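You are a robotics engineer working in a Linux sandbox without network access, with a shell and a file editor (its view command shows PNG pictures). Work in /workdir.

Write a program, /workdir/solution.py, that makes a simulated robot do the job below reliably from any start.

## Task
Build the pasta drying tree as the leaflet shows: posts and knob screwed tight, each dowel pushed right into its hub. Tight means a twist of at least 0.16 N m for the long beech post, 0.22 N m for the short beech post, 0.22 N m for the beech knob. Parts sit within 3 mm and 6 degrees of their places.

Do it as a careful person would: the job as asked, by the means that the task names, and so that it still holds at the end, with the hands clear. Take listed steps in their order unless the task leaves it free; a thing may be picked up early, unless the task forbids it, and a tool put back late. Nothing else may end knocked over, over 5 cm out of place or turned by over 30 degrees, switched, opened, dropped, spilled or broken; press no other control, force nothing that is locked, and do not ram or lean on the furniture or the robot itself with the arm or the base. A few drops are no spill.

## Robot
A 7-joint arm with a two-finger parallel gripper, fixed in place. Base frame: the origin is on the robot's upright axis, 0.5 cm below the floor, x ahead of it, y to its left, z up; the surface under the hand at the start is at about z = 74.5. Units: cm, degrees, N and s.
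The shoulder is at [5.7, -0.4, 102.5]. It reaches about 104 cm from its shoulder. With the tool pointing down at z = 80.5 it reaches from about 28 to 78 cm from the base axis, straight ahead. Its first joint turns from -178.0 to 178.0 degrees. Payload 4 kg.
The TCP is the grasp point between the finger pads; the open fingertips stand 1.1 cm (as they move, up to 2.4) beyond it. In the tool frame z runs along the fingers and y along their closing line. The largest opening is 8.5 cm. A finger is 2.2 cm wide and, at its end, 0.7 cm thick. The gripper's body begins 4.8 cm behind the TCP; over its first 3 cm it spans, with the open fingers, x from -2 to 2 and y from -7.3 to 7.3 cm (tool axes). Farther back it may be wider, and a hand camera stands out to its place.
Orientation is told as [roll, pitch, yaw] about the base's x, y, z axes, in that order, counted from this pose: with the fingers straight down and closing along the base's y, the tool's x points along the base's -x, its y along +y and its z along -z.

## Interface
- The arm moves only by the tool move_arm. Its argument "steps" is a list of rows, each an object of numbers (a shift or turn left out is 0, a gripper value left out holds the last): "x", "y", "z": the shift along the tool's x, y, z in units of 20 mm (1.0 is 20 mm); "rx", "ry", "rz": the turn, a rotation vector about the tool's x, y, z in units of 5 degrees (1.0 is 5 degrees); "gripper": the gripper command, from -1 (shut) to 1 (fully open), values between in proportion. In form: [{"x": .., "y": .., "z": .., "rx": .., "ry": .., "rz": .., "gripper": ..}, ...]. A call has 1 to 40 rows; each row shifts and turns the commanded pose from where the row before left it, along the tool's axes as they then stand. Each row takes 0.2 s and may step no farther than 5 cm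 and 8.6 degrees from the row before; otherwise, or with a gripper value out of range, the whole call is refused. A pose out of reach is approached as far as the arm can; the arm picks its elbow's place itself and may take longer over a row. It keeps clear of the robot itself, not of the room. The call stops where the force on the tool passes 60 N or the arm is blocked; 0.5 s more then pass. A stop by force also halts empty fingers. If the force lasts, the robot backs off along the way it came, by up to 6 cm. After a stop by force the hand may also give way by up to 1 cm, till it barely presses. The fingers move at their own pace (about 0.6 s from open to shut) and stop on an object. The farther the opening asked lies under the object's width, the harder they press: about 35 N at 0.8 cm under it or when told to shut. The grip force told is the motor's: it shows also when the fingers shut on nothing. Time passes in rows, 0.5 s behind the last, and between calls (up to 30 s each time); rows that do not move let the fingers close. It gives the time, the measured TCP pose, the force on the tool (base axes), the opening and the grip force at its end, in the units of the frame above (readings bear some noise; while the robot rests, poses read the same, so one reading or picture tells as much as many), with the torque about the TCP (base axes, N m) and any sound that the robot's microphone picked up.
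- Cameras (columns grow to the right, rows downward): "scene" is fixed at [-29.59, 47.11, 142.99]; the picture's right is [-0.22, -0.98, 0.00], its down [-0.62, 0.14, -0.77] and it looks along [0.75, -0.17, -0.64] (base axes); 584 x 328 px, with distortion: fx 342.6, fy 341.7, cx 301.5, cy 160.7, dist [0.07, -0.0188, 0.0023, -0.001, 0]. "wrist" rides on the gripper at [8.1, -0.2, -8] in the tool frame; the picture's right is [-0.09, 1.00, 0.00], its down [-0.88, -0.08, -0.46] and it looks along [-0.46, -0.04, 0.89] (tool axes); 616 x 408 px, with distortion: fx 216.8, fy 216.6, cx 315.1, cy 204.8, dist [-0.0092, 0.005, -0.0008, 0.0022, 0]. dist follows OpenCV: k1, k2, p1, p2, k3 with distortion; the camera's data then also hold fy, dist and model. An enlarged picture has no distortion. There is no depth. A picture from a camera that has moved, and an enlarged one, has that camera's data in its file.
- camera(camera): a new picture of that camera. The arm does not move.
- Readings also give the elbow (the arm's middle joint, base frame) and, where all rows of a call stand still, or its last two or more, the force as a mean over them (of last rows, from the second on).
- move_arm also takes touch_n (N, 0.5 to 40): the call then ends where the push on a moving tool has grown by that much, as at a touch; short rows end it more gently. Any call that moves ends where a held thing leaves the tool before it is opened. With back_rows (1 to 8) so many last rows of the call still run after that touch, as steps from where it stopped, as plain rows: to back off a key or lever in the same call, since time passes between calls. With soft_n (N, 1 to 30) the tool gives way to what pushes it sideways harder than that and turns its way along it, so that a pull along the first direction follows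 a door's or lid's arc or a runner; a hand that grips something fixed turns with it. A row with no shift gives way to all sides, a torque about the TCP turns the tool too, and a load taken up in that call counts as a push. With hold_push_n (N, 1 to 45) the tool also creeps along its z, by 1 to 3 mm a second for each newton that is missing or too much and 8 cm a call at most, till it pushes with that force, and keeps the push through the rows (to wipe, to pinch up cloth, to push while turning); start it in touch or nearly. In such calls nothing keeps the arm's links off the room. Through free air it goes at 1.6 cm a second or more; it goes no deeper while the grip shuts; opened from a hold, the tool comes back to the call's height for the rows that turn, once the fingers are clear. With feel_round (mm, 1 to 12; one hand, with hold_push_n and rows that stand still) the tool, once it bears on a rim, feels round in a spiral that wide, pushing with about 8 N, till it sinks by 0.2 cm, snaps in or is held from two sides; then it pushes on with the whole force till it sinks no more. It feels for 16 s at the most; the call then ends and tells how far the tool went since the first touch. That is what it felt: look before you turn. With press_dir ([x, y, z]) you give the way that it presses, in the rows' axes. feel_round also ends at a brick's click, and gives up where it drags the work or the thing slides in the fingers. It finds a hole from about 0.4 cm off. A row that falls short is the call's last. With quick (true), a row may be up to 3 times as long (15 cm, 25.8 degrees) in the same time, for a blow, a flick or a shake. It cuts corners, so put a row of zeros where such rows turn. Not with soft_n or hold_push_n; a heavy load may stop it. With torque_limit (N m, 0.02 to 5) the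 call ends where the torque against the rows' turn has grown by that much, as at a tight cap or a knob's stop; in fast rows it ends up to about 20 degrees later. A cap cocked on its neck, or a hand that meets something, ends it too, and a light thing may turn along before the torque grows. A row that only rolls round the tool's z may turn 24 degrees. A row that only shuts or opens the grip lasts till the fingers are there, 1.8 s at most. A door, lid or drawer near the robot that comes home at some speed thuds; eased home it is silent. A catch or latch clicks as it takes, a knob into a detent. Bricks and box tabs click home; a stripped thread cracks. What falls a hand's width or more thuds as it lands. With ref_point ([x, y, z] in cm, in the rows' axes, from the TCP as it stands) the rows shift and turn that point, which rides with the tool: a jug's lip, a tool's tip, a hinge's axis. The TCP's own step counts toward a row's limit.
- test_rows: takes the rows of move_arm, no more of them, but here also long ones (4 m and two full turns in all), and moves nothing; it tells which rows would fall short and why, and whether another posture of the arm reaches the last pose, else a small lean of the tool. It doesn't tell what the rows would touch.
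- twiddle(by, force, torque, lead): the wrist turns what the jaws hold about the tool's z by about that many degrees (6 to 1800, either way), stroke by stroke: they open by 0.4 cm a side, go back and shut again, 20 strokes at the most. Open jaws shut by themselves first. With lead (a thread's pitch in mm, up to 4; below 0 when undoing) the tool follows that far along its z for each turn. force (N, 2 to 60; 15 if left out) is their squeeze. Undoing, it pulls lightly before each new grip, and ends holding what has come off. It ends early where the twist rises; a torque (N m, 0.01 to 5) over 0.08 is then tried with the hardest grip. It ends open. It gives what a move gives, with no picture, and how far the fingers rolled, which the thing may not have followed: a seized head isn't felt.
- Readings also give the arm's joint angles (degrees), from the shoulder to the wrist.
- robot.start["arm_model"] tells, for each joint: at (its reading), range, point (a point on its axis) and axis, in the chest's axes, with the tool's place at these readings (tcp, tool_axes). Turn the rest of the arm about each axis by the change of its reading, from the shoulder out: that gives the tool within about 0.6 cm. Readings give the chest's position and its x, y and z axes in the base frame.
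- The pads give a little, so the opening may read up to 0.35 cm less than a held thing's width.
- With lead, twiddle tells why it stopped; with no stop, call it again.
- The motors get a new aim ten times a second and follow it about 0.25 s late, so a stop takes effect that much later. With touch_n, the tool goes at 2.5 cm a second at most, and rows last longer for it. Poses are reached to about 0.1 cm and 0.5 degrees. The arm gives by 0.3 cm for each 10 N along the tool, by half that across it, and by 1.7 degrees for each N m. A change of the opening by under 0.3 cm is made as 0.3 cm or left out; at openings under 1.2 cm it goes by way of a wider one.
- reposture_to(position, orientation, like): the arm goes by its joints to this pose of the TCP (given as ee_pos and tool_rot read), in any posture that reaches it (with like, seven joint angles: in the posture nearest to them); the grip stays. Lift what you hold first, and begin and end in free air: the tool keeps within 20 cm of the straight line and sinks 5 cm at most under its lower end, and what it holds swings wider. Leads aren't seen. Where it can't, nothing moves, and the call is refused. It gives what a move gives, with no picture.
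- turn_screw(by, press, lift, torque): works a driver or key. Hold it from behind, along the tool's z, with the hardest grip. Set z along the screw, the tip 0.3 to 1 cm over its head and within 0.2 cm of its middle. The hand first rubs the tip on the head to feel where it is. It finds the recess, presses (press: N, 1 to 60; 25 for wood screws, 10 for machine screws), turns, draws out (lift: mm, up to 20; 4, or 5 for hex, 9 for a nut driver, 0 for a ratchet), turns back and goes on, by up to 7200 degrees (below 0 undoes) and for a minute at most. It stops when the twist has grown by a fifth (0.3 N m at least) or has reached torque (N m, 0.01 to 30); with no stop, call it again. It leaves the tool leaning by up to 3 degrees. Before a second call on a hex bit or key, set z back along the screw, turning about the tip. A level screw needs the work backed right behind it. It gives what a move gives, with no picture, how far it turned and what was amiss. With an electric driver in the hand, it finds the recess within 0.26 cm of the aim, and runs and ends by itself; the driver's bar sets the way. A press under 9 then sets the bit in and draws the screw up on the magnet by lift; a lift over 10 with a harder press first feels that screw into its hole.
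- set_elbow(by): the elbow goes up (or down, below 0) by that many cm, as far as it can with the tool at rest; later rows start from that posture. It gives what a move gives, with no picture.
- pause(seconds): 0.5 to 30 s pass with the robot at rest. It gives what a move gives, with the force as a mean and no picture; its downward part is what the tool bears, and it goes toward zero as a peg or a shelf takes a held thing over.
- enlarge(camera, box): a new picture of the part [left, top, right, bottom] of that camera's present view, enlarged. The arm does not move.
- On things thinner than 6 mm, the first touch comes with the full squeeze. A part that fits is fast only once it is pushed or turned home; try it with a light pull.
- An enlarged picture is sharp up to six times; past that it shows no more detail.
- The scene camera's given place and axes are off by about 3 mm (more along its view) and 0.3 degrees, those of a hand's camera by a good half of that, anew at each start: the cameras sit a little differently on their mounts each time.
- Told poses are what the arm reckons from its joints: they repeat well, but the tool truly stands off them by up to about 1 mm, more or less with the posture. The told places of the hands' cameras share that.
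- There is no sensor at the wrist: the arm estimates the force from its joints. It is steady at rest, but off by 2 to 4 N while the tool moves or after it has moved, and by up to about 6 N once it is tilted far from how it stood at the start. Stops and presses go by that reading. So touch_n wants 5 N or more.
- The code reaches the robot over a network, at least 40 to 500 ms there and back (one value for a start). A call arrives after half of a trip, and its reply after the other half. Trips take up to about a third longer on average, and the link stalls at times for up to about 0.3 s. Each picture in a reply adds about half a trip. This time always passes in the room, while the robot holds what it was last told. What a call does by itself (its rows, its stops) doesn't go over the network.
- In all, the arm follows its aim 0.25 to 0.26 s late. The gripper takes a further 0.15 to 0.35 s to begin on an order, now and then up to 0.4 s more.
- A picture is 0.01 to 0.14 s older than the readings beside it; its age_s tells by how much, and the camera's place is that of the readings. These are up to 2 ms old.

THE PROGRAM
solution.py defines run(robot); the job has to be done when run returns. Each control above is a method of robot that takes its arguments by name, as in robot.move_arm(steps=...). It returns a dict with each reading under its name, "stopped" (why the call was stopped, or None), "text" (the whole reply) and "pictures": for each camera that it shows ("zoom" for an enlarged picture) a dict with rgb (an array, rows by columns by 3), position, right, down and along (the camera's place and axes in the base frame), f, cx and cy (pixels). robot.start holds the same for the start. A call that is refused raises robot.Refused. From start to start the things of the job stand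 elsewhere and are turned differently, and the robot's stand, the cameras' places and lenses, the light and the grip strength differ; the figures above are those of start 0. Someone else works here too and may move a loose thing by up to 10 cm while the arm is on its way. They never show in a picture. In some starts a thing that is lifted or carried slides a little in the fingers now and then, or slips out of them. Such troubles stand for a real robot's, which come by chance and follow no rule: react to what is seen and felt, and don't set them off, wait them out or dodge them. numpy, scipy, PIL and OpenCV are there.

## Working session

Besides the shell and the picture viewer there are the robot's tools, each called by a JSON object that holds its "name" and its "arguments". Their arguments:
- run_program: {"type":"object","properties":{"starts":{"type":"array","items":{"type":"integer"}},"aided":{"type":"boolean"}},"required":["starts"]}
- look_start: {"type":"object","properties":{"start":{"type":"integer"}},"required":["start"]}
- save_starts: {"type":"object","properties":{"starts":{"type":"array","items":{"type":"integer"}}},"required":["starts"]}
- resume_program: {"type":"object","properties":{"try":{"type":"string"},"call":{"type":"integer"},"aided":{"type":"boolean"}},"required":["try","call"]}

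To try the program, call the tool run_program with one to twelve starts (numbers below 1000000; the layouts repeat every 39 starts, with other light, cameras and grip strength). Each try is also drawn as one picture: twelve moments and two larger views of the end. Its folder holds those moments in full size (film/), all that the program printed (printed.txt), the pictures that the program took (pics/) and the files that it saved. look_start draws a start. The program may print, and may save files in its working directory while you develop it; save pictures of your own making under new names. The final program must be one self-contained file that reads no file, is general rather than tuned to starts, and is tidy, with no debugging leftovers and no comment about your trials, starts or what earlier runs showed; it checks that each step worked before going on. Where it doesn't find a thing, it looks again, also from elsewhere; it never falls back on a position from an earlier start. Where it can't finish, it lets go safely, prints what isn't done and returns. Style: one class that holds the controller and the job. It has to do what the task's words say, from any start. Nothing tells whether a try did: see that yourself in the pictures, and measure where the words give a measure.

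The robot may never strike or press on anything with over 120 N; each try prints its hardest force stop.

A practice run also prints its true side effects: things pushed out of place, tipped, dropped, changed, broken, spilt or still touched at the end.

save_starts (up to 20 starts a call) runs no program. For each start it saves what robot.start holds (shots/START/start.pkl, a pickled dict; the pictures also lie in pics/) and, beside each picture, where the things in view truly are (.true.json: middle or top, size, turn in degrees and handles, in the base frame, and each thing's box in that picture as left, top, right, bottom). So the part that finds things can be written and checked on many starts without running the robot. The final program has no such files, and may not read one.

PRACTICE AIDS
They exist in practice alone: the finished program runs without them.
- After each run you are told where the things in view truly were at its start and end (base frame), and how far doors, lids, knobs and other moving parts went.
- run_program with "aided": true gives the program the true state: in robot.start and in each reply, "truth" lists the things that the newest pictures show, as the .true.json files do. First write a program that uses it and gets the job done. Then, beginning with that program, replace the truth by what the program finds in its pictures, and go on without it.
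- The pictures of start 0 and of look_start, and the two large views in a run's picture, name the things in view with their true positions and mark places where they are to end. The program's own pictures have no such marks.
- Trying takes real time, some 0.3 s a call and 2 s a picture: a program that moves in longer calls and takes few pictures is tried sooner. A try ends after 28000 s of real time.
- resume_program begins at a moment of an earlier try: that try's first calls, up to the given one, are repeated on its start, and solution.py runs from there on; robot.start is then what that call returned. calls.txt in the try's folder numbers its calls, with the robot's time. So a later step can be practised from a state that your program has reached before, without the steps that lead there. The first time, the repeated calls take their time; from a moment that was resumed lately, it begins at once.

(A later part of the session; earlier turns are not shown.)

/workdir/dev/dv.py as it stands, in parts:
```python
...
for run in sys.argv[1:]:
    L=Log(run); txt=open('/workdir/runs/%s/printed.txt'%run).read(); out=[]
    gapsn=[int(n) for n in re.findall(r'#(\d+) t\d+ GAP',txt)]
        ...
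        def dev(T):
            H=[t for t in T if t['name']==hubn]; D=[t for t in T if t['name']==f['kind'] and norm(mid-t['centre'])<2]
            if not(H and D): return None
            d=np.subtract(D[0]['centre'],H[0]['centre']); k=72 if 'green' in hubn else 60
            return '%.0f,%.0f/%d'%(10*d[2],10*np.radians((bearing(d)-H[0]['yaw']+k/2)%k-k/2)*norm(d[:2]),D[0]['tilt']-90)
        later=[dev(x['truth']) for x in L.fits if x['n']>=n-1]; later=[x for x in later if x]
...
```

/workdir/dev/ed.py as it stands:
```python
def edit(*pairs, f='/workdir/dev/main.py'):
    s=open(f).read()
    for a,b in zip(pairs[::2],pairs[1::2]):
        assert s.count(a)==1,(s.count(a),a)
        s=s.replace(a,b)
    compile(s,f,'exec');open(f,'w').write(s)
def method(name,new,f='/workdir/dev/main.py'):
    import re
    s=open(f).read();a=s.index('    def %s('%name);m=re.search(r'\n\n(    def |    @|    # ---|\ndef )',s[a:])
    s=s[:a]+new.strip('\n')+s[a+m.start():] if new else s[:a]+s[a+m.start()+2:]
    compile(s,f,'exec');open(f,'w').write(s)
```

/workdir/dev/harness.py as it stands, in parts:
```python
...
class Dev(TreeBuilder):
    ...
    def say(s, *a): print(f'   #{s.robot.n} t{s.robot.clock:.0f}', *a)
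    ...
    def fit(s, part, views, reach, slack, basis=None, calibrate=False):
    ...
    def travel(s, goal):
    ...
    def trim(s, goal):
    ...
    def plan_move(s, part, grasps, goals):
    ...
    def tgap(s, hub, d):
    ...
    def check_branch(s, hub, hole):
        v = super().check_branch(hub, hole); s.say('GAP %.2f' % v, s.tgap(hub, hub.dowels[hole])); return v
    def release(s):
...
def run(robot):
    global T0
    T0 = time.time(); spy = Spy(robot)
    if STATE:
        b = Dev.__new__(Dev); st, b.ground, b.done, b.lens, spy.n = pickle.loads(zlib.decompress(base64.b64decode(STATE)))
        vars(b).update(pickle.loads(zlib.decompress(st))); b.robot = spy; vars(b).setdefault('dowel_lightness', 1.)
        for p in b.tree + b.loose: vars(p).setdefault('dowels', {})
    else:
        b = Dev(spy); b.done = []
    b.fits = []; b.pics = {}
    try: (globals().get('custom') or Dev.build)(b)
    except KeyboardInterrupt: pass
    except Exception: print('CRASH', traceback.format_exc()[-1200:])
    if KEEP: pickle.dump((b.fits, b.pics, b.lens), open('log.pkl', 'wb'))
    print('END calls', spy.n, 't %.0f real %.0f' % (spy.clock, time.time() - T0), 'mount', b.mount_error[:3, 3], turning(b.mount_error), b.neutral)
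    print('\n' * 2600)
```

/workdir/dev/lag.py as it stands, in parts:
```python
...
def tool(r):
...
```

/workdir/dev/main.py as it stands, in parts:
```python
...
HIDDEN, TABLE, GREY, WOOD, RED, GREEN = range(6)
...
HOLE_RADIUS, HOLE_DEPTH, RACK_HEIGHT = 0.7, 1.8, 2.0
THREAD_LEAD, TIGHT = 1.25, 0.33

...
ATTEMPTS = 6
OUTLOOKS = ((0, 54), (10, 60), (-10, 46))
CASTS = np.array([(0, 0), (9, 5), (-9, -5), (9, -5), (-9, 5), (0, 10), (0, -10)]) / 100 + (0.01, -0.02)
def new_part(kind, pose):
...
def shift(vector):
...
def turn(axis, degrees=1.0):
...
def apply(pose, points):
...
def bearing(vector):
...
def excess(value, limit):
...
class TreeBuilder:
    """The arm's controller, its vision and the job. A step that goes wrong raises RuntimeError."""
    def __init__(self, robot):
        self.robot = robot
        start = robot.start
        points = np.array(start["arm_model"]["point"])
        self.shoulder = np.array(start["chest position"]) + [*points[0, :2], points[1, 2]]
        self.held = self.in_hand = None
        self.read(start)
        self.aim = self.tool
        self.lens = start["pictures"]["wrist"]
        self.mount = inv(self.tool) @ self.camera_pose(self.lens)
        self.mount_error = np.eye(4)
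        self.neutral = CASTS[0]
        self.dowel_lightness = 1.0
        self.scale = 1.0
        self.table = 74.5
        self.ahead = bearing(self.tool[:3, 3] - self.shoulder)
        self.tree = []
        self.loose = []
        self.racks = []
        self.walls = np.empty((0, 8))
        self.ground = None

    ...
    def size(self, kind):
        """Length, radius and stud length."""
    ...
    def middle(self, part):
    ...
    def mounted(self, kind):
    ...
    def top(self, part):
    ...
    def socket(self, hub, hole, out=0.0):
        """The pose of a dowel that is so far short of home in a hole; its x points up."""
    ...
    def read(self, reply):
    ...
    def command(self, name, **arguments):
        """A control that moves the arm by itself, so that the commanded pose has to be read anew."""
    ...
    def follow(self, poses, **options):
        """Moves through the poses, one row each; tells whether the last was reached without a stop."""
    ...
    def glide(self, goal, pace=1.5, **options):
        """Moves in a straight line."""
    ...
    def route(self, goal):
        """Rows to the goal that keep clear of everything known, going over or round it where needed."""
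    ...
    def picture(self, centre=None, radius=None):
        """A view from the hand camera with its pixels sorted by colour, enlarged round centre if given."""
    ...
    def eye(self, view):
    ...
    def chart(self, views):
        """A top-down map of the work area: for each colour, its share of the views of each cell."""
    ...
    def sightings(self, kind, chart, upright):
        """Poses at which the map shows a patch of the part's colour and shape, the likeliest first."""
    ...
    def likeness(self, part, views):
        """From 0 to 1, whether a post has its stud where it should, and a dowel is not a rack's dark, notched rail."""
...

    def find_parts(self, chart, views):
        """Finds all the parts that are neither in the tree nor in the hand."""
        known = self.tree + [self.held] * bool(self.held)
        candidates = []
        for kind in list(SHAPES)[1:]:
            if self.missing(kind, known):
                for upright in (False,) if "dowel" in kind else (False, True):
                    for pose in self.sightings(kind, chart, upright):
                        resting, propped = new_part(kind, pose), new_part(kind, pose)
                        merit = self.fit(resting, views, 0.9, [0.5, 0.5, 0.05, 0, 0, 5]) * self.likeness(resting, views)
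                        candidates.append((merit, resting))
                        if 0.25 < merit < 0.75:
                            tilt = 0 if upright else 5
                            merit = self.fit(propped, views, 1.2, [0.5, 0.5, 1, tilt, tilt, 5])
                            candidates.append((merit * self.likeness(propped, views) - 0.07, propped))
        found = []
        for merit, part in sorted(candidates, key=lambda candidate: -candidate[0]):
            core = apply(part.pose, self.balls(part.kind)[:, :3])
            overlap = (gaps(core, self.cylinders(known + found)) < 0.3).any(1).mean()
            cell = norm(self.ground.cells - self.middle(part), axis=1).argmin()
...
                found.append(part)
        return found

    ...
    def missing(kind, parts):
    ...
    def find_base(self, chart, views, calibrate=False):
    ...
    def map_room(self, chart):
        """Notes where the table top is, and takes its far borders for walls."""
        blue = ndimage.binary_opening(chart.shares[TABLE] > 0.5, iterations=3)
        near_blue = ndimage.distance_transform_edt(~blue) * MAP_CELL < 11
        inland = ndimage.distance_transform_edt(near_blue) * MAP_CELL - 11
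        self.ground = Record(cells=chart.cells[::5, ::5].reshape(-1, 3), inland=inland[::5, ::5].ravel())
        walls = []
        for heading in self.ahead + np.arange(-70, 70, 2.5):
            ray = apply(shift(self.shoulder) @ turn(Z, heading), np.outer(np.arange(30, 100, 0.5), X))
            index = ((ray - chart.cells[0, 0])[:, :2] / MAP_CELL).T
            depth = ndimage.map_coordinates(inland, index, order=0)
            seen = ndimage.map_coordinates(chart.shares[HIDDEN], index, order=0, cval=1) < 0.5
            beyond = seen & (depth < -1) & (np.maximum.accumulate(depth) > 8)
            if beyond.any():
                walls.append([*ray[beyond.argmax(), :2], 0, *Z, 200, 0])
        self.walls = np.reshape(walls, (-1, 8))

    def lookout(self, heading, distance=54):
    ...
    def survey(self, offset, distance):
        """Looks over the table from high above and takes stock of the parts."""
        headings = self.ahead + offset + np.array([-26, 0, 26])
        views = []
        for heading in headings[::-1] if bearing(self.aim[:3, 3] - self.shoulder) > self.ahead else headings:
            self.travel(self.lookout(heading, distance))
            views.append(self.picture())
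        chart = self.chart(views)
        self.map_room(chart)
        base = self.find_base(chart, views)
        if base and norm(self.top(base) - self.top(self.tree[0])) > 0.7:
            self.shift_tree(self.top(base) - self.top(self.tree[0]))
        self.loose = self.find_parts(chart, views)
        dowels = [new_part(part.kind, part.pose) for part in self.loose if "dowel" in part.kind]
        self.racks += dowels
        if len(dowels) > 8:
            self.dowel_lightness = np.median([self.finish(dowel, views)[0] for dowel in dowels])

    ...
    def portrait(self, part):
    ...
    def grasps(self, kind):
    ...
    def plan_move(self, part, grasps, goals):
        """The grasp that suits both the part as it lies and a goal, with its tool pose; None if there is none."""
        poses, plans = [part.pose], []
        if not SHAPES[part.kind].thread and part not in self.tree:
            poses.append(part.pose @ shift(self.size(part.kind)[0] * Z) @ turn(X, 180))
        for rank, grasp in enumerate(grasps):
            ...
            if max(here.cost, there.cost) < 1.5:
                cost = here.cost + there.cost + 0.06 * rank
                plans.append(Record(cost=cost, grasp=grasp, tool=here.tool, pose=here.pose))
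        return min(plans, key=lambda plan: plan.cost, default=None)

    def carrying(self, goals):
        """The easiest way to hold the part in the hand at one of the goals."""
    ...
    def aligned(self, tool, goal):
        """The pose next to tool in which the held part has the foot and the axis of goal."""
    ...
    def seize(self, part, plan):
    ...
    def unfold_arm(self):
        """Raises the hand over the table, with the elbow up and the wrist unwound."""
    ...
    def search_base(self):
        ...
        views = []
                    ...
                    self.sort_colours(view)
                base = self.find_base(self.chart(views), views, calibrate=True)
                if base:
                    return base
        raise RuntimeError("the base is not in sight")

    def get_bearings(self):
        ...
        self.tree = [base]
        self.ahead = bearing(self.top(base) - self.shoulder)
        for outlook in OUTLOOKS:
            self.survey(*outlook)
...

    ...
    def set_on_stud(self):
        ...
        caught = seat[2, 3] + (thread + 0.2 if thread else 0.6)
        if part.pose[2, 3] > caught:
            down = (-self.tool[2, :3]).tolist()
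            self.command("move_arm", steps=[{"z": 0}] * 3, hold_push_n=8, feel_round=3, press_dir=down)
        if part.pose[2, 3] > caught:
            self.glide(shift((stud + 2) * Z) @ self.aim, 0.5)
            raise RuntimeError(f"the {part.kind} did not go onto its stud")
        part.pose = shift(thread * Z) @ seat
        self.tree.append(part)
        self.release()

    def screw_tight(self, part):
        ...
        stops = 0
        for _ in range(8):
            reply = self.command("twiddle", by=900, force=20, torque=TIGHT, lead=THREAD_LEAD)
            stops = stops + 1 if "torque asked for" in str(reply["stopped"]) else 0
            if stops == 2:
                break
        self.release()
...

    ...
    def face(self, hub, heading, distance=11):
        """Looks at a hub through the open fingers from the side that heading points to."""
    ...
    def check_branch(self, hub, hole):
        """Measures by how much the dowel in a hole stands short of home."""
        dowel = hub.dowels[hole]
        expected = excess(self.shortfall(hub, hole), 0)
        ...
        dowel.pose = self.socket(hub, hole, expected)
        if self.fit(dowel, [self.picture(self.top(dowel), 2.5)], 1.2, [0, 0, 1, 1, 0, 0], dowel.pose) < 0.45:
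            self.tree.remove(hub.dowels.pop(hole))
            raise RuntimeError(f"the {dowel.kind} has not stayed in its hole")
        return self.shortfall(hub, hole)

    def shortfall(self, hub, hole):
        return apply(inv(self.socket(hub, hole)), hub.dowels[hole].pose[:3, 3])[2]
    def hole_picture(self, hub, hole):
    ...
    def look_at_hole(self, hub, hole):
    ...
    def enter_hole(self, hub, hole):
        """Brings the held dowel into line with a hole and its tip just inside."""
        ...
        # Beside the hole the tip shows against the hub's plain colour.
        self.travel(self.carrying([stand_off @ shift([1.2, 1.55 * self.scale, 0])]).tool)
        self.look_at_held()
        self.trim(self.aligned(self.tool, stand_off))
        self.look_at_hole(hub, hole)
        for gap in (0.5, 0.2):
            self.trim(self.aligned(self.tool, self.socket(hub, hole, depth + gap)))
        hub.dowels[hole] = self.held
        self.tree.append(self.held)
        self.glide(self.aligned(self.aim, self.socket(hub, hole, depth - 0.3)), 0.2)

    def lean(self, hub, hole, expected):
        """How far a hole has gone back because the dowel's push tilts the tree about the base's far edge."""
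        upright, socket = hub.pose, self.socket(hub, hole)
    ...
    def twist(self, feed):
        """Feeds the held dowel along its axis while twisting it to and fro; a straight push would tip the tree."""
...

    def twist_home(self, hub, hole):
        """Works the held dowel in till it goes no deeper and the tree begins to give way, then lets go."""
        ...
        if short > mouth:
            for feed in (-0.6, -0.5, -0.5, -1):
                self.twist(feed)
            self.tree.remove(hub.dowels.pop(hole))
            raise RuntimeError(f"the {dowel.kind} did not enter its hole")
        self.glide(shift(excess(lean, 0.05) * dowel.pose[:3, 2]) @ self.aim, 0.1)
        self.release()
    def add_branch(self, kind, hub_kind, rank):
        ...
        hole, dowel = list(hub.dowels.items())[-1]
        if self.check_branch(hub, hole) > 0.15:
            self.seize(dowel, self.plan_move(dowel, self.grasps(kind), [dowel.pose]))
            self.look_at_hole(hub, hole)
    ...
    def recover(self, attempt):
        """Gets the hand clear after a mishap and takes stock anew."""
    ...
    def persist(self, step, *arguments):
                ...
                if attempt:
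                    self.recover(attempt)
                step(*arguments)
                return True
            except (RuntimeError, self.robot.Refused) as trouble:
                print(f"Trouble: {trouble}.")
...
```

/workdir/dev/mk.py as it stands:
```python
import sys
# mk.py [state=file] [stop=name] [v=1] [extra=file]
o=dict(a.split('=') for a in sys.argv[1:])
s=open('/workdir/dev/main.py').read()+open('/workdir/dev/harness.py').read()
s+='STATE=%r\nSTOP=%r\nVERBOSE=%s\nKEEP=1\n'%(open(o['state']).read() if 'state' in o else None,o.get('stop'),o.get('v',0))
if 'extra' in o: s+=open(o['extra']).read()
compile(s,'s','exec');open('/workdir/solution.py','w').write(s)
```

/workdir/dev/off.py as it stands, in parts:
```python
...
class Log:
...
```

```bash
cd /workdir/dev && python - <<'E'
from ed import *
edit(
# stand-off in the hand's frame
'''        self.travel(self.carrying([stand_off @ shift([1.2, 1.55 * self.scale, 0])]).tool)
''','''        beside = self.in_hand[:3, :3] @ [1.2, 1.55 * self.scale, 0]
        self.travel(self.carrying([stand_off]).tool @ shift(beside))
''',
# flipped shoulder
'''                    self.recover(attempt)
''','''                    self.recover(attempt)
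                if self.angles[1] < -10 and not self.held:
                    self.unfold_arm()
''',
# knob
'''                cost = here.cost + there.cost + 0.06 * rank
''','''                cost = here.cost + there.cost + rank * (0.5 if part.pose[2, 2] > 0.99 else 0.06)
''',
'''        if part.pose[2, 3] > caught:
            down = (-self.tool[2, :3]).tolist()
            self.command("move_arm", steps=[{"z": 0}] * 3, hold_push_n=8, feel_round=3, press_dir=down)
''','''        down = (-self.tool[2, :3]).tolist()
        if thread:
            self.follow([self.aim] * 6, hold_push_n=8, press_dir=down)
        if part.pose[2, 3] > caught:
            self.command("move_arm", steps=[{"z": 0}] * 3, hold_push_n=8, feel_round=3, press_dir=down)
''',
'''        part.pose = shift(thread * Z) @ seat
''','''        if thread and self.in_hand[2, 2] < -0.9:
            # Held from above, it can be started on its thread, so that it cannot topple when it is let go.
            self.aim = self.tool
            self.follow(part.pose @ turn(Z, np.arange(-7, -150, -7)) @ inv(self.in_hand), hold_push_n=8)
        part.pose = shift(thread * Z) @ seat
''',
'''            if stops == 2:
''','''            if stops == 2 or self.opening < 1:
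''',
# survey
'''        self.tree = []
''','''        self.sector = self.ahead + np.array([-26, 26])
        self.tree = []
''',
'''                    for pose in self.sightings(kind, chart, upright):
                        resting, propped = new_part(kind, pose), new_part(kind, pose)
                        merit = self.fit(resting, views, 0.9, [0.5, 0.5, 0.05, 0, 0, 5]) * self.likeness(resting, views)
                        candidates.append((merit, resting))
                        if 0.25 < merit < 0.75:
                            tilt = 0 if upright else 5
                            merit = self.fit(propped, views, 1.2, [0.5, 0.5, 1, tilt, tilt, 5])
                            candidates.append((merit * self.likeness(propped, views) - 0.07, propped))
''','''                    poses += self.sightings(kind, chart, upright)
                for pose in poses:
                    candidates += self.guesses(kind, pose, views)
''',
'''                for upright in (False,) if''','''                poses = [part.pose for part in self.loose if part.kind == kind]
                for upright in (False,) if''',
'''    def find_parts(self, chart, views):
''','''    def guesses(self, kind, pose, views):
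        """Fits of a part near a pose, each with its merit: resting there, or propped up by something."""
        resting, propped = new_part(kind, pose), new_part(kind, pose)
        views = sorted(views, key=lambda view: norm(self.eye(view) - self.middle(resting)))[:3]
        merit = self.fit(resting, views, 0.9, [0.5, 0.5, 0.05, 0, 0, 5]) * self.likeness(resting, views)
        yield merit, resting
        if 0.25 < merit < 0.75:
            tilt = 0 if pose[2, 2] > 0.99 else 5
            merit = self.fit(propped, views, 1.2, [0.5, 0.5, 1, tilt, tilt, 5]) * self.likeness(propped, views)
            yield merit - 0.07, propped

    def find_parts(self, chart, views):
''',
'''            on_table = core[:, 2].min() > self.table and self.ground.inland[cell] > 1.5
            if merit > 0.55 and overlap < 0.3 and on_table and self.missing(part.kind, known + found):
''','''            on_table = core[:, 2].min() > self.table and self.ground.inland[cell] > 1.5
            near = norm(self.middle(part) - self.shoulder) < 95
            if merit > 0.55 and overlap < 0.3 and on_table and near and self.missing(part.kind, known + found):
''',
'''        """Notes where the table top is, and takes its far borders for walls."""
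''','''        """Notes where the table top is and how widely the parts are spread on it; its far borders count as walls."""
''',
'''        walls = []
''','''        wood = bearing(chart.cells[(chart.shares[WOOD] > 0.5) & (inland > 3)] - self.shoulder) - self.ahead
        self.sector = self.ahead + np.clip(np.percentile([0, *wood], [6, 94]), [-55, 26], [-26, 55])
        walls = []
''',
'''        headings = self.ahead + offset + np.array([-26, 0, 26])
''','''        headings = np.linspace(*self.sector, 5) + offset
''',
'''                base = self.find_base(self.chart(views), views, calibrate=True)
                if base:
''','''                base = self.find_base(self.chart(views), views, calibrate=True)
                if base:
                    self.ahead = bearing(self.top(base) - self.shoulder)
                    self.map_room(self.chart(views))
''',
'''        self.ahead = bearing(self.top(base) - self.shoulder)
        for outlook''','''        for outlook''',
'OUTLOOKS = ((0, 54), (10, 60), (-10, 46))','OUTLOOKS = ((0, 54), (7, 60), (-7, 46))')
edit("vars(b).setdefault('dowel_lightness', 1.)","vars(b).setdefault('sector', b.ahead + np.array([-40, 40]))",f='harness.py')
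E
cd ..; cat > dev/e11.py <<'E'

def custom(b):
    hub = b.mounted('red hub'); b.quiet = True
    b.unfold_arm(); b.say('q', b.angles)
    items = list(hub.dowels.items())
    def test(name, hole, pre=np.eye(4), pace=.2):
        d = b.held; b.quiet = True
        if hub.dowels.get(hole) is not d: hub.dowels[hole] = d; b.tree.append(d)
        if pre[:3].trace() < 3 or pre[:3, 3].any():
            b.twist(-.6); b.look_at_hole(hub, hole)
            for _ in range(2): b.trim(b.aligned(b.tool, b.socket(hub, hole, 1.95) @ pre))
        o = []
        for g in (.7,):
            b.glide(shift((g - b.shortfall(hub, hole)) * b.socket(hub, hole)[:3, 2]) @ b.aim, pace)
            b.hole_picture(hub, hole); o.append('%.2f:%s' % (b.shortfall(hub, hole), b.tgap(hub, d)[5:]))
        print('TEST', name, *o)
        b.twist(-.7)
    def out(hole, feeds=(-.5, -.6, -1)):
        for f in feeds: b.twist(f)
        b.tree.remove(hub.dowels.pop(hole))
    def grab(d):
        b.face(hub, bearing(d.pose[:3, 2]), 14); b.seize(d, b.plan_move(d, b.grasps(d.kind), [d.pose]))
    h4, d4 = items[4]; h2, d2 = items[2]; free = (set(range(6)) - set(hub.dowels)).pop()
    grab(d4); b.twist(-.7); b.twist(-.7)
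    test('up', h4, shift(.1 * X)); test('left', h4, shift(.08 * Y)); test('right', h4, shift(-.08 * Y)); test('pitch', h4, turn(Y, 1.5))
    out(h4); b.travel(b.lookout(b.ahead)); b.enter_hole(hub, h4); test('far', h4); out(h4)
    b.enter_hole(hub, free); test('d4 in free', free); out(free)
    b.enter_hole(hub, h4); test('d4 back in h4', h4); out(h4)
    flip = shift(b.size(d4.kind)[0] * Z) @ turn(X, 180); b.in_hand = b.in_hand @ flip
    b.travel(b.carrying([b.socket(hub, h4, 4)]).tool)
    for g in (2.5, 2.0): b.trim(b.aligned(b.tool, b.socket(hub, h4, g)))
    test('flipped', h4); out(h4); b.in_hand = b.in_hand @ flip
    b.enter_hole(hub, free); b.twist_home(hub, free); b.quiet = True
    grab(d2); out(h2, (-.7, -.7, -.7, -1)); b.enter_hole(hub, h4); test('d2 in h4', h4); b.twist_home(hub, h4); b.quiet = True
    grab(d4); out(free, (-.3,) * 7 + (-1,)); b.enter_hole(hub, h2); test('d4 in h2', h2); b.twist_home(hub, h2)
E
python dev/mk.py state=runs/028_start5/state_add_branch_longdowel_redhub_4_656.b64 extra=dev/e11.py
```

```text
(no output)
```

{"name": "resume_program", "arguments": {"try": "028_start5", "call": 656, "aided": true}}

```text
start 5: the program ran to its end; ended at 2188 s after 206 calls; force stops 0; side effects: none; picture: runs/031_start5/film.png
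truly, at the start (base frame, cm): marble base middle [52.0, -4.9, 75.7], turned -88.0 degrees; green hub middle [42.7, -15.9, 75.4], turned -150.0 degrees; short dowel middle [48.7, 37.5, 75.9], turned -77.0 degrees; short dowel middle [49.5, 34.3, 75.9], turned -77.0 degrees; short dowel middle [50.2, 31.3, 75.9], turned -77.0 degrees; short dowel middle [50.9, 28.4, 75.9], turned -77.0 degrees; short dowel middle [51.6, 25.4, 75.9], turned -77.0 degrees; red hub middle [30.7, 13.4, 75.4], turned 98.0 degrees; long dowel middle [37.5, -32.7, 75.9], turned -102.0 degrees; long dowel middle [36.8, -35.7, 75.9], turned -102.0 degrees; long dowel middle [36.2, -38.7, 75.9], turned -102.0 degrees; long dowel middle [35.5, -41.7, 75.9], turned -102.0 degrees; long dowel middle [34.9, -44.7, 75.9], turned -102.0 degrees; long dowel middle [34.2, -47.9, 75.9], turned -102.0 degrees; long beech post middle [53.6, -24.5, 75.7], turned -20.0 degrees; short beech post middle [52.6, 10.8, 75.7], turned -19.0 degrees
truly, at the end (base frame, cm): marble base middle [46.5, -2.5, 75.7], turned -105.0 degrees; green hub middle [46.5, -2.5, 89.5], turned -127.0 degrees; short dowel middle [46.6, 4.1, 89.5], turned -1.0 degrees; short dowel middle [42.5, -7.9, 89.5], turned 144.0 degrees; short dowel middle [50.2, -8.0, 89.4], turned -146.0 degrees; short dowel middle [52.8, -0.7, 89.5], turned -74.0 degrees; short dowel middle [40.2, -0.4, 89.4], turned 71.0 degrees; red hub middle [46.5, -2.5, 99.4], turned 53.0 degrees; long dowel middle [55.5, -3.5, 99.2], turned -96.0 degrees; long dowel middle [37.6, -1.4, 99.2], turned 83.0 degrees; long dowel middle [50.2, -10.7, 99.3], turned -155.0 degrees; long dowel middle [51.9, 4.8, 99.3], turned -37.0 degrees; long dowel middle [41.2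, -9.8, 99.3], turned 145.0 degrees; long dowel middle [34.2, -47.4, 75.9], turned -102.0 degrees; long beech post middle [46.5, -2.5, 84.0], turned 125.0 degrees; short beech post middle [46.5, -2.5, 96.2], turned 123.0 degrees
```

```bash
cd /workdir && grep -v '^$' runs/031_start5/printed.txt | grep -v "fit \|plan\|trim" | cut -c1-170
```

```text
   #659 t1715 reposture_to [ 59.66  -5.73 115.05] F [ 0. -1.  0.] q [-6 15  1 75 -1 68  1] []
   #659 t1715 q [-5.5 14.6  1.2 74.6 -0.7 68.2  0.8]
TEST up 0.65:0.72
TEST left 0.93:1.68
TEST right 0.94:1.53
TEST pitch 0.72:0.59
TEST far 0.80:1.31
TEST d4 in free 0.79:1.40
TEST d4 back in h4 0.76:1.31
TEST flipped 0.93:1.31
   #765 t1963 SHORT 1.10/0.12 pos [-0.01 -0.04  0.98] F [-1.9 -2.2  2.7] m 0.74 true 1.12
   #767 t1967 SHORT 0.77/0.11 pos [-0.   -0.05  0.66] F [-1.9 -0.5  4.6] m 0.77 true 0.81
   #769 t1972 SHORT 0.45/0.19 pos [ 0.06 -0.05  0.26] F [-1.7 -0.9  4.4] m 0.86 true 0.45
   #771 t1976 SHORT 0.17/0.01 pos [ 0.01 -0.01  0.16] F [-1.2 -1.4  4.4] m 0.84 true 0.23
   #773 t1980 SHORT -0.02/0.36 pos [ 0.14 -0.03 -0.39] F [-1.7 -1.1  3.2] m 0.83 true 0.05
   #775 t1985 SHORT -0.01/0.22 pos [ 0.09 -0.01 -0.23] F [-1.5 -0.9  4.5] m 0.84 true 0.01
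TEST d2 in h4 0.77:1.36
   #808 t2058 SHORT 0.91/0.01 pos [ 0.07 -0.02  0.9 ] F [-1.   1.4  2.3] m 0.73 true 0.95
   #810 t2062 SHORT 0.59/0.19 pos [ 0.1  -0.07  0.4 ] F [-1.5 -0.1  2.1] m 0.79 true 0.50
   #812 t2067 SHORT 0.28/0.24 pos [ 0.05 -0.08  0.04] F [-3.9  1.1  1.6] m 0.82 true 0.19
   #814 t2071 SHORT 0.06/0.15 pos [-0.   -0.12 -0.09] F [-1.1  0.5  3.1] m 0.85 true 0.01
   #816 t2075 SHORT 0.03/0.31 pos [-0.04 -0.1  -0.28] F [-1.3 -0.2  1.3] m 0.77 true 0.06
   #839 t2146 at [ 38.2 -11.4 102.2] off [-0.09  0.1  -0.46] [ 0.1 -0.1 -0. ] q [ -3   5  24 106  -9  68 -95] [-25   5   0 106  -6  68 -98]
TEST d4 in h2 0.80:1.31
   #851 t2165 SHORT 0.90/0.02 pos [0.02 0.02 0.89] F [-1.6  1.2  4. ] m 0.72 true 0.95
   #853 t2169 SHORT 0.55/0.13 pos [0.04 0.   0.42] F [0.7 0.9 4. ] m 0.79 true 0.61
   #855 t2173 SHORT 0.13/0.03 pos [0.04 0.03 0.11] F [-0.   1.9  4.5] m 0.78 true 0.17
   #857 t2178 SHORT -0.08/0.22 pos [ 0.07 -0.02 -0.3 ] F [-1.8  1.6  3. ] m 0.68 true 0.03
   #859 t2182 SHORT -0.00/0.26 pos [ 0.02 -0.03 -0.27] F [-1.7  1.7  4. ] m 0.82 true 0.11
END calls 862 t 2187 real 980 mount [ 0.21  0.01 -0.12] [ 0.06  0.03 -0.01] [ 0.   -0.04]
```

```bash
cd /workdir/dev && cat > t16.py <<'E'
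from off import *
import re
for run in sys.argv[1:]:
    L=Log(run); prev=None; txt=open('/workdir/runs/%s/printed.txt'%run).read()
    sh=[(int(n),float(a),float(c)) for n,a,c in re.findall(r'#(\d+) t\d+ SHORT (\S+)/(\S+)',txt)]
    for f in L.fits:
        b=Dev.__new__(Dev);vars(b).update(pickle.loads(zlib.decompress(f['state'])))
        if prev and not prev.held and b.held and 'dowel' in b.held.kind and b.held not in b.tree:
            goal=b.tool; b.aim=shift(4.5*Z)@prev.tool; b.angles=prev.angles
            P=TreeBuilder.route(b,goal)@b.in_hand; hub=b.mounted('green hub' if 'short' in b.held.kind else 'red hub')
            Ln=b.size(b.held.kind)[0]; s=np.linspace(0,len(P)-1,400); I=lambda A:np.column_stack([np.interp(s,range(len(P)),A[:,k]) for k in range(3)])
            tip=I(P[:,:3,3]); ax=I(P[:,:3,2]); S=[b.socket(hub,h) for h in range(hub.holes)]
            D=np.array([norm(tip-k[:3,3],axis=1) for k in S]); tgt=D[:,-1].argmin(); o=[]
            for h in range(hub.holes):
                k=D[h].argmin(); rel=(h-tgt+2)%hub.holes-2
                if rel and D[h,k]<5.2 : o.append('%+d%s:%.1f/%.0f'%(rel,'x' if h in hub.dowels else '',D[h,k],np.degrees(np.arccos(ax[k]@S[h][:3,2]))))
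            k=np.argmax(D[tgt]<8)
            print(run[9:],f['n'],b.held.kind[0],*o,apply(inv(S[tgt]),tip[k]).round().astype(int),' '.join('%.0f,%.0f'%(a*10,c*10) for n,a,c in sh if f['n']<n<f['n']+12).replace('-0','0'))
        prev=b
E
python t16.py 028_start{5,3,33} | sed 's/  */ /g'
```

```text
5 243 s -1:5.0/72 [6 5 2] 12,0 9,1 6,1
5 280 s -1:5.2/72 [-2 -5 6] 11,0 8,0 4,1
5 313 s -1:5.0/72 [ 6 -1 4] 11,0 8,0 4,1
5 349 s -1x:5.1/72 [6 2 4] 12,0 8,0 5,0
5 384 s -1x:5.1/72 [0 2 8] 11,0 8,1 4,1
5 426 l -1:4.9/60 [ 7 -3 3] 17,7 16,5 16,4
5 487 l -1:5.0/60 [ 6 -5 2] 10,0 7,0 3,0
5 521 l -1x:5.0/60 [-2 0 8] 9,0 5,0 0,0
5 576 l -1x:4.8/60 [7 2 4] 10,0 6,0 2,0
5 612 l -1x:4.8/60 [-1 4 7] 11,0 7,2 1,0
5 669 l -1x:4.8/60 [7 2 4] 10,0 6,1 2,0
3 211 s -1:5.2/72 [-2 -6 4] 13,0 9,0 4,0
3 247 s [6 3 4] 12,0 9,1 4,0
3 284 s [-1 6 5] 13,0 8,0 3,0
3 319 s [0 0 8] 11,0 6,0 0,0
3 373 s -1x:5.1/72 [6 1 5] 13,0 10,0 6,1
3 416 l -1:5.0/60 [-2 5 6] 12,0 8,0 3,0
3 450 l -1:5.0/60 [7 2 4] 12,0 7,0 3,0
3 485 l -1x:5.0/60 [ 6 -2 4] 12,0 8,1 4,0
3 518 l -1x:5.2/60 [5 6 2] 12,1 9,0 4,0
3 551 l -1x:5.1/60 [-1 2 8] 12,0 8,0 5,0
3 586 l -1x:5.0/60 [6 2 4] 12,0 8,1 4,1
33 244 s [6 1 5] 12,0 9,0 5,0
33 279 s -1:5.1/70 [-1 6 6] 10,0 5,0 0,0
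33 313 s [6 2 4] 12,0 8,1 5,2
33 357 s -1x:5.0/72 [6 1 5] 12,0 9,0 6,0
33 413 s -1x:5.1/72 [0 0 8] 12,0 8,0 4,1
33 454 l -1:5.1/60 [1 6 5] 11,1 8,0 5,1
33 489 l -1:4.9/60 [7 2 4] 10,0 6,1 3,1
33 522 l -1x:5.0/60 [-2 -2 7] 11,0 7,1 4,2
33 557 l -1x:4.9/60 [5 6 2] 11,0 8,0 4,0
33 592 l -1x:4.9/60 [-1 2 8] 11,0 7,1 4,1
33 627 l -1x:4.9/60 [7 2 4] 12,0 9,1 5,2
```

```bash
cd /workdir && cat > dev/e12.py <<'E'

def custom(b):
    hub = b.mounted('red hub'); b.quiet = True
    b.unfold_arm()
    items = list(hub.dowels.items()); h, d = items[4]; S = lambda g: b.socket(hub, h, g)
    def gap(): b.hole_picture(hub, h); return float(b.tgap(hub, d)[5:])
    def to(g, pace=.2): b.glide(shift((g - b.shortfall(hub, h)) * S(0)[:3, 2]) @ b.aim, pace)
    def push(name):
        g0 = min(gap(), 1.35); a = b.aim; to(g0 - .55); g1 = gap(); print('TEST', name, g0, g1, 'LOOSE' if g0 - g1 > .3 else 'tight'); to(g1)
        return g0 - g1 <= .3
    def out():
        while b.shortfall(hub, h) < 2.1: b.twist(-.45)
    def again(dist, way=Z):
        out(); b.glide(b.aligned(b.aim, S(2.2) @ shift(dist * way)), 1.); b.glide(b.aligned(b.aim, S(3)), 1.); b.look_at_hole(hub, h)
        for g in (2.2, 1.95): b.trim(b.aligned(b.tool, S(g)))
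        return push('retreat %s %s' % (dist, way))
    b.face(hub, bearing(d.pose[:3, 2]), 14); b.seize(d, b.plan_move(d, b.grasps(d.kind), [d.pose])); to(1.3)
    for need in (2, 3.5, 5, 7, 10, 14):
        if again(need): break
    if not again(0): again(need)
    def wig(name, poses):
        a = b.aim; b.follow(list(a @ b.in_hand @ poses @ inv(b.in_hand)) + [a])
        if not push(name): again(need)
    w = np.array([.5, 1, 1, .5, 0, -.5, -1, -1, -.5])
    for k in (2, 4, 6):
        wig('pitch %d' % k, turn(Y, k * w)); wig('yaw %d' % k, turn(X, k * w))
    for k in (.2, .4):
        wig('x %.1f' % k, shift(np.outer(k * w, X))); wig('y %.1f' % k, shift(np.outer(k * w, Y)))
    wig('twist', turn(Z, np.interp(np.arange(1, 16), [0, 4, 12, 16], [0, 32, -32, 0])))
E
python dev/mk.py state=runs/028_start5/state_add_branch_longdowel_redhub_4_656.b64 extra=dev/e12.py
```

```text
(no output)
```

{"name": "resume_program", "arguments": {"try": "028_start5", "call": 656, "aided": true}}

```text
start 5: the program ran to its end; ended at 1871 s after 103 calls; force stops 0; side effects: tree long dowel is still touched; picture: runs/032_start5/film.png
truly, at the start (base frame, cm): marble base middle [52.0, -4.9, 75.7], turned -88.0 degrees; green hub middle [42.7, -15.9, 75.4], turned -150.0 degrees; short dowel middle [48.7, 37.5, 75.9], turned -77.0 degrees; short dowel middle [49.5, 34.3, 75.9], turned -77.0 degrees; short dowel middle [50.2, 31.3, 75.9], turned -77.0 degrees; short dowel middle [50.9, 28.4, 75.9], turned -77.0 degrees; short dowel middle [51.6, 25.4, 75.9], turned -77.0 degrees; red hub middle [30.7, 13.4, 75.4], turned 98.0 degrees; long dowel middle [37.5, -32.7, 75.9], turned -102.0 degrees; long dowel middle [36.8, -35.7, 75.9], turned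 -102.0 degrees; long dowel middle [36.2, -38.7, 75.9], turned -102.0 degrees; long dowel middle [35.5, -41.7, 75.9], turned -102.0 degrees; long dowel middle [34.9, -44.7, 75.9], turned -102.0 degrees; long dowel middle [34.2, -47.9, 75.9], turned -102.0 degrees; long beech post middle [53.6, -24.5, 75.7], turned -20.0 degrees; short beech post middle [52.6, 10.8, 75.7], turned -19.0 degrees
truly, at the end (base frame, cm): marble base middle [46.4, -2.3, 75.7], turned -103.0 degrees; green hub middle [46.4, -2.2, 89.5], turned -125.0 degrees; short dowel middle [46.3, 4.4, 89.5], turned 1.0 degrees; short dowel middle [42.6, -7.7, 89.5], turned 146.0 degrees; short dowel middle [50.3, -7.6, 89.5], turned -144.0 degrees; short dowel middle [52.7, -0.2, 89.5], turned -72.0 degrees; short dowel middle [40.0, -0.3, 89.5], turned 73.0 degrees; red hub middle [46.4, -2.1, 99.4], turned 55.0 degrees; long dowel middle [55.4, -2.9, 99.3], turned -94.0 degrees; long dowel middle [37.4, -1.3, 99.2], turned 85.0 degrees; long dowel middle [41.2, -9.6, 99.2], turned 148.0 degrees; long dowel middle [51.6, 5.3, 99.3], turned -35.0 degrees; long dowel middle [50.3, -10.6, 99.3], turned -155.0 degrees; long dowel middle [34.2, -47.4, 75.9], turned -102.0 degrees; long beech post middle [46.4, -2.3, 84.0], turned 127.0 degrees; short beech post middle [46.4, -2.2, 96.3], turned 125.0 degrees
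```

```bash
cd /workdir && grep -v '^$' runs/032_start5/printed.txt | grep -v "fit \|plan\|trim" | cut -c1-170
```

```text
   #659 t1715 reposture_to [ 59.68  -5.74 115.07] F [-0. -0. -0.] q [-5 15  2 74 -1 68  1] []
TEST retreat 2 [0. 0. 1.] 1.35 0.81 LOOSE
TEST retreat 3.5 [0. 0. 1.] 1.35 1.39 tight
TEST retreat 0 [0. 0. 1.] 1.35 1.35 tight
TEST pitch 2 1.26 1.26 tight
TEST yaw 2 1.17 1.22 tight
TEST pitch 4 1.04 1.04 tight
TEST yaw 4 0.95 0.81 tight
TEST pitch 6 0.72 0.77 tight
TEST yaw 6 0.68 0.68 tight
TEST x 0.2 0.72 0.72 tight
TEST y 0.2 0.72 0.68 tight
TEST x 0.4 0.63 0.59 tight
TEST y 0.4 0.72 0.59 tight
TEST twist 0.46 0.36 tight
END calls 759 t 1871 real 421 mount [ 0.21  0.01 -0.12] [ 0.06  0.03 -0.01] [ 0.   -0.04]
```

```bash
cd /workdir && cat > dev/e13.py <<'E'

def custom(b):
    hub = b.mounted('red hub'); b.quiet = True
    b.unfold_arm()
    items = list(hub.dowels.items()); h, d = items[4]; S = lambda g: b.socket(hub, h, g)
    def gap(): b.hole_picture(hub, h); return float(b.tgap(hub, d)[5:])
    def to(g, pace=.2): b.glide(shift((g - b.shortfall(hub, h)) * S(0)[:3, 2]) @ b.aim, pace)
    def push(name):
        b.trim(b.aligned(b.tool, S(4.1))); b.look_at_hole(hub, h)
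        for g in (2.2, 1.95): b.trim(b.aligned(b.tool, S(g)))
        to(.85); g1 = gap(); print('TEST', name, g1, 'LOOSE' if g1 < 1.1 else 'tight'); to(g1); b.twist(-.5); to(3)
        return g1 >= 1.1
    b.face(hub, bearing(d.pose[:3, 2]), 14); b.seize(d, b.plan_move(d, b.grasps(d.kind), [d.pose])); to(3)
    def lift(): b.glide(b.aligned(b.aim, S(4.1) @ shift(4.5 * X)), 1.)
    push('as is'); lift(); push('lifted')
    for k, spot in enumerate([(-12, 14, 24), (-4, 12, 10), (-4, -12, 12), (-8, 0, 22), (0, 16, 6), (0, -16, 6), (-12, 14, 24)]):
        for fix in (0, 1):
            b.travel(b.carrying([S(0) @ shift(spot)]).tool)
            b.travel(b.carrying([S(4.12)]).tool @ shift(b.in_hand[:3, :3] @ [1.2, 1.55 * b.scale, 0])); b.portrait(d)
            if fix: lift()
            if push('%s fix %d' % (spot, fix)): break
E
python dev/mk.py state=runs/028_start5/state_add_branch_longdowel_redhub_4_656.b64 extra=dev/e13.py
```

```text
(no output)
```

{"name": "resume_program", "arguments": {"try": "028_start5", "call": 656, "aided": true}}

```text
start 5: the program ran to its end; ended at 1947 s after 116 calls; force stops 0; side effects: tree long dowel is still touched; picture: runs/033_start5/film.png
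truly, at the start (base frame, cm): marble base middle [52.0, -4.9, 75.7], turned -88.0 degrees; green hub middle [42.7, -15.9, 75.4], turned -150.0 degrees; short dowel middle [48.7, 37.5, 75.9], turned -77.0 degrees; short dowel middle [49.5, 34.3, 75.9], turned -77.0 degrees; short dowel middle [50.2, 31.3, 75.9], turned -77.0 degrees; short dowel middle [50.9, 28.4, 75.9], turned -77.0 degrees; short dowel middle [51.6, 25.4, 75.9], turned -77.0 degrees; red hub middle [30.7, 13.4, 75.4], turned 98.0 degrees; long dowel middle [37.5, -32.7, 75.9], turned -102.0 degrees; long dowel middle [36.8, -35.7, 75.9], turned -102.0 degrees; long dowel middle [36.2, -38.7, 75.9], turned -102.0 degrees; long dowel middle [35.5, -41.7, 75.9], turned -102.0 degrees; long dowel middle [34.9, -44.7, 75.9], turned -102.0 degrees; long dowel middle [34.2, -47.9, 75.9], turned -102.0 degrees; long beech post middle [53.6, -24.5, 75.7], turned -20.0 degrees; short beech post middle [52.6, 10.8, 75.7], turned -19.0 degrees
truly, at the end (base frame, cm): marble base middle [46.4, -2.6, 75.7], turned -102.0 degrees; green hub middle [46.4, -2.6, 89.5], turned -123.0 degrees; short dowel middle [46.1, 4.0, 89.5], turned 2.0 degrees; short dowel middle [42.8, -8.2, 89.4], turned 147.0 degrees; short dowel middle [50.5, -7.8, 89.4], turned -142.0 degrees; short dowel middle [52.6, -0.3, 89.4], turned -70.0 degrees; short dowel middle [40.0, -0.9, 89.4], turned 74.0 degrees; red hub middle [46.4, -2.6, 99.4], turned 57.0 degrees; long dowel middle [55.4, -3.1, 99.2], turned -91.0 degrees; long dowel middle [37.4, -2.1, 99.2], turned 87.0 degrees; long dowel middle [41.5, -10.4, 99.1], turned 152.0 degrees; long dowel middle [51.3, 5.0, 99.2], turned -33.0 degrees; long dowel middle [51.4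, -13.3, 99.3], turned -160.0 degrees; long dowel middle [34.2, -47.4, 75.9], turned -102.0 degrees; long beech post middle [46.4, -2.6, 84.0], turned 129.0 degrees; short beech post middle [46.4, -2.6, 96.2], turned 127.0 degrees
```

```bash
cd /workdir && grep -v '^$' runs/033_start5/printed.txt | grep -v "fit \|plan\|trim" | cut -c1-170
```

```text
   #659 t1715 reposture_to [ 59.71  -5.7  115.06] F [-1. -0.  0.] q [-6 15  0 74  0 68  0] []
TEST as is 0.91 LOOSE
TEST lifted 1.31 tight
TEST (-12, 14, 24) fix 0 1.76 tight
TEST (-4, 12, 10) fix 0 1.4 tight
TEST (-4, -12, 12) fix 0 1.4 tight
TEST (-8, 0, 22) fix 0 1.31 tight
TEST (0, 16, 6) fix 0 1.7 tight
TEST (0, -16, 6) fix 0 1.7 tight
TEST (-12, 14, 24) fix 0 1.75 tight
END calls 772 t 1947 real 396 mount [ 0.21  0.01 -0.12] [ 0.06  0.03 -0.01] [ 0.   -0.04]
```

```bash
cd /workdir/dev && python - <<'E'
from ed import *
edit(
'''        """Measures by how much the dowel in a hole stands short of home."""
''','''        """Measures the dowel in a hole: by how much it stands short of home, and whether it hangs loose."""
''',
'''        if self.fit(dowel, [self.picture(self.top(dowel), 2.5)], 1.2, [0, 0, 1, 1, 0, 0], dowel.pose) < 0.45:
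''','''        views = [self.picture(self.top(dowel), 2.5)]
        self.travel(min((self.aim @ shift(aside * Y) for aside in (-7, 7)), key=self.strain))
        views.append(self.picture(self.top(dowel), 2.5))
        if self.fit(dowel, views, 1.2, [0, 0, 1, 1, 2, 0], dowel.pose) < 0.45:
''',
'''        return self.shortfall(hub, hole)

    def shortfall''','''        return self.shortfall(hub, hole), np.degrees(dowel.pose[2, 2]) < -1.2

    def shortfall''',
'''            for feed in (-0.6, -0.5, -0.5, -1):
                self.twist(feed)
            self.tree.remove(hub.dowels.pop(hole))
''','''            self.draw_out(hub, hole)
''',
'''shift(excess(lean, 0.05) * dowel.pose[:3, 2]) @ self.aim''','''shift(excess(lean, 0.05) * dowel.pose[:3, 2] + 0.06 * Z) @ self.aim''',
'''    def twist_home(''','''    def draw_out(self, hub, hole):
        """Twists the held dowel out of a hole and lifts it clear."""
        for _ in range(13):
            if self.shortfall(hub, hole) < HOLE_DEPTH * self.scale + 1:
                self.twist(-0.28)
        self.tree.remove(hub.dowels.pop(hole))
        self.glide(shift(1.5 * self.held.pose[:3, 2]) @ self.aim)
        self.glide(shift(6 * Z) @ self.aim)

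    def twist_home(''',
'''        if self.check_branch(hub, hole) > 0.15:
''','''        gap, loose = self.check_branch(hub, hole)
        if gap > 0.15 or loose:
''',
'''            self.look_at_hole(hub, hole)
            self.twist_home(hub, hole)
            if self.check_branch(hub, hole) > 0.28:
                raise RuntimeError(f"the {kind} is not right in")
''','''            self.look_at_hole(hub, hole)
            if loose and gap < 0.3:
                self.draw_out(hub, hole)
                self.enter_hole(hub, hole)
            self.twist_home(hub, hole)
            gap, _ = self.check_branch(hub, hole)
        if gap > 0.25:
            raise RuntimeError(f"the {kind} is not right in")
''',
'''        for _ in range(8):
            reply = self.command("twiddle", by=900, force=20, torque=TIGHT, lead=THREAD_LEAD)
''','''        # A light base may turn on the table before the full twist is reached.
        for torque in 4 * [TIGHT] + 4 * [TIGHT_ENOUGH]:
            reply = self.command("twiddle", by=900, force=20, torque=torque, lead=THREAD_LEAD)
''',
'THREAD_LEAD, TIGHT = 1.25, 0.33','THREAD_LEAD, TIGHT, TIGHT_ENOUGH = 1.25, 0.33, 0.26')
edit("s.say('GAP %.2f' % v, s.tgap(hub, hub.dowels[hole])); return v","s.say('GAP %.2f' % v[0], s.tgap(hub, hub.dowels[hole]), 'pitch %.1f' % np.degrees(hub.dowels[hole].pose[2, 2])); return v",f='harness.py')
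E
cat sm.py; cd ..; python - <<'E'
import json,glob
o=[]
for f in glob.glob('shots/*/pics/*scene.true.json')+glob.glob('shots/*/*scene.true.json'):
    T=json.load(open(f)); T=T if isinstance(T,list) else T.get('things',T)
    o+=[(round(t['size'][0]/17,3),int(f.split('/')[1])) for t in T if 'base' in t['name']]
print(sorted(x for x in o if x[1]<39))
E
```

```text
import sys,re
# compact summary of runs; -a shows untroubled steps too
ALL='-a' in sys.argv
def flush(o,gaps):
    m=re.findall(r'G(-?[\d.]+)/(-?[\d.]*)',o)
    if m: gaps.append('%s/%s:%d'%(*m[-1],o.count('|')))
    if o and (ALL or '**' in o or '{' in o or len(m)>1 or 'bearings' in o or 'noplan' in o): print(o.replace('0.','.')[:900])
for run in sys.argv[1:]:
    if run=='-a': continue
    print('--',run);o='';gaps=[]
    for l in open('/workdir/runs/%s/printed.txt'%run):
        l=re.sub(' +',' ',l.strip()).replace('[ ','[')
        if l.startswith('=='): 
            flush(o,gaps)
            w=l.split();o=w[1].replace('add_branch_','').replace('stack_','').replace('dowel_greenhub_','').replace('dowel_redhub_','')+'@'+w[3]
        elif 'SHORT' in l: w=l.split();o+='|%d,%d'%tuple(round(100*float(x)) for x in w[3].split('/'))
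        elif 'GAP' in l: w=l.split();o+=' G%d/%s'%(round(100*float(w[3])),round(100*float(w[5])) if len(w)>5 else '')
        elif ' SET ' in l: o+=' '+l[l.index('['):l.index(']')+1]
        elif 'rolled' in l: o+=' r'+re.search(r'rolled: (-?\d+)',l)[1]+('!' if 'asked' in l else '')
        elif ' plan ' in l: m=re.search(r"cost ([\d.]+)', (\d+)",l);o+=' g%s/%s'%(m[2],m[1]) if m else ' noplan'
        elif 'survey' in l: o+=' <'+l.split(' ',3)[3].replace(' missing {}','')+'>'
        elif l.startswith(('Trouble','CRASH','Not done','The tree')): o+=' **'+l[:60].replace('Trouble: ','').replace('the ','')+'@'+last
        elif l.startswith('END'): o+=' '+l[:l.index('mount')]
        elif 'heard' in l or 'limit at' in l or 'left the' in l or 'out of reach' in l or 'blocked' in l or 'slow' in l: o+=' {'+l.split()[0]+' '+l[l.rfind('[')+2:][:36]+'}'
        elif 'fit base' in l and 'bearings' in o and 'ERR' in l and re.search(r' -?0\. ?\] \[0',l) and 'S ' not in o and int(last)>15: o+=' '+l[l.index('ERR'):].replace('tilt 0/0.0 ','')
        if l.startswith('#'): last=l.split()[0][1:]
    flush(o,gaps);print('gaps',*gaps)
[(0.924, 31), (0.929, 2), (0.929, 27), (0.929, 30), (0.941, 15), (0.941, 23), (0.947, 4), (0.947, 19), (0.947, 37), (0.959, 5), (0.971, 20), (0.976, 7), (0.976, 9), (0.976, 33), (0.988, 21), (0.994, 34), (1.0, 38), (1.012, 8), (1.012, 10), (1.012, 11), (1.012, 12), (1.012, 24), (1.012, 36), (1.018, 6), (1.024, 13), (1.024, 16), (1.029, 25), (1.029, 26), (1.029, 28), (1.035, 1), (1.035, 3), (1.041, 35), (1.047, 14), (1.053, 32), (1.071, 0), (1.071, 17), (1.071, 18), (1.076, 22), (1.076, 29)]
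```

```bash
cd /workdir && python - <<'E'
import sys; sys.path.insert(0,'dev')
from ed import *
edit("round(100*float(w[5])) if len(w)>5 else '')","round(100*float(w[5])) if 'true' in w else '')+('p%d'%round(10*float(w[-1])) if 'pitch' in w else '')",
"(-?[\\d.]*)',o)","([-\\dp]*)',o)",f='dev/sm.py')
E
python dev/mk.py; cp dev/main.py dev/main_034.py
```

```text
(no output)
```

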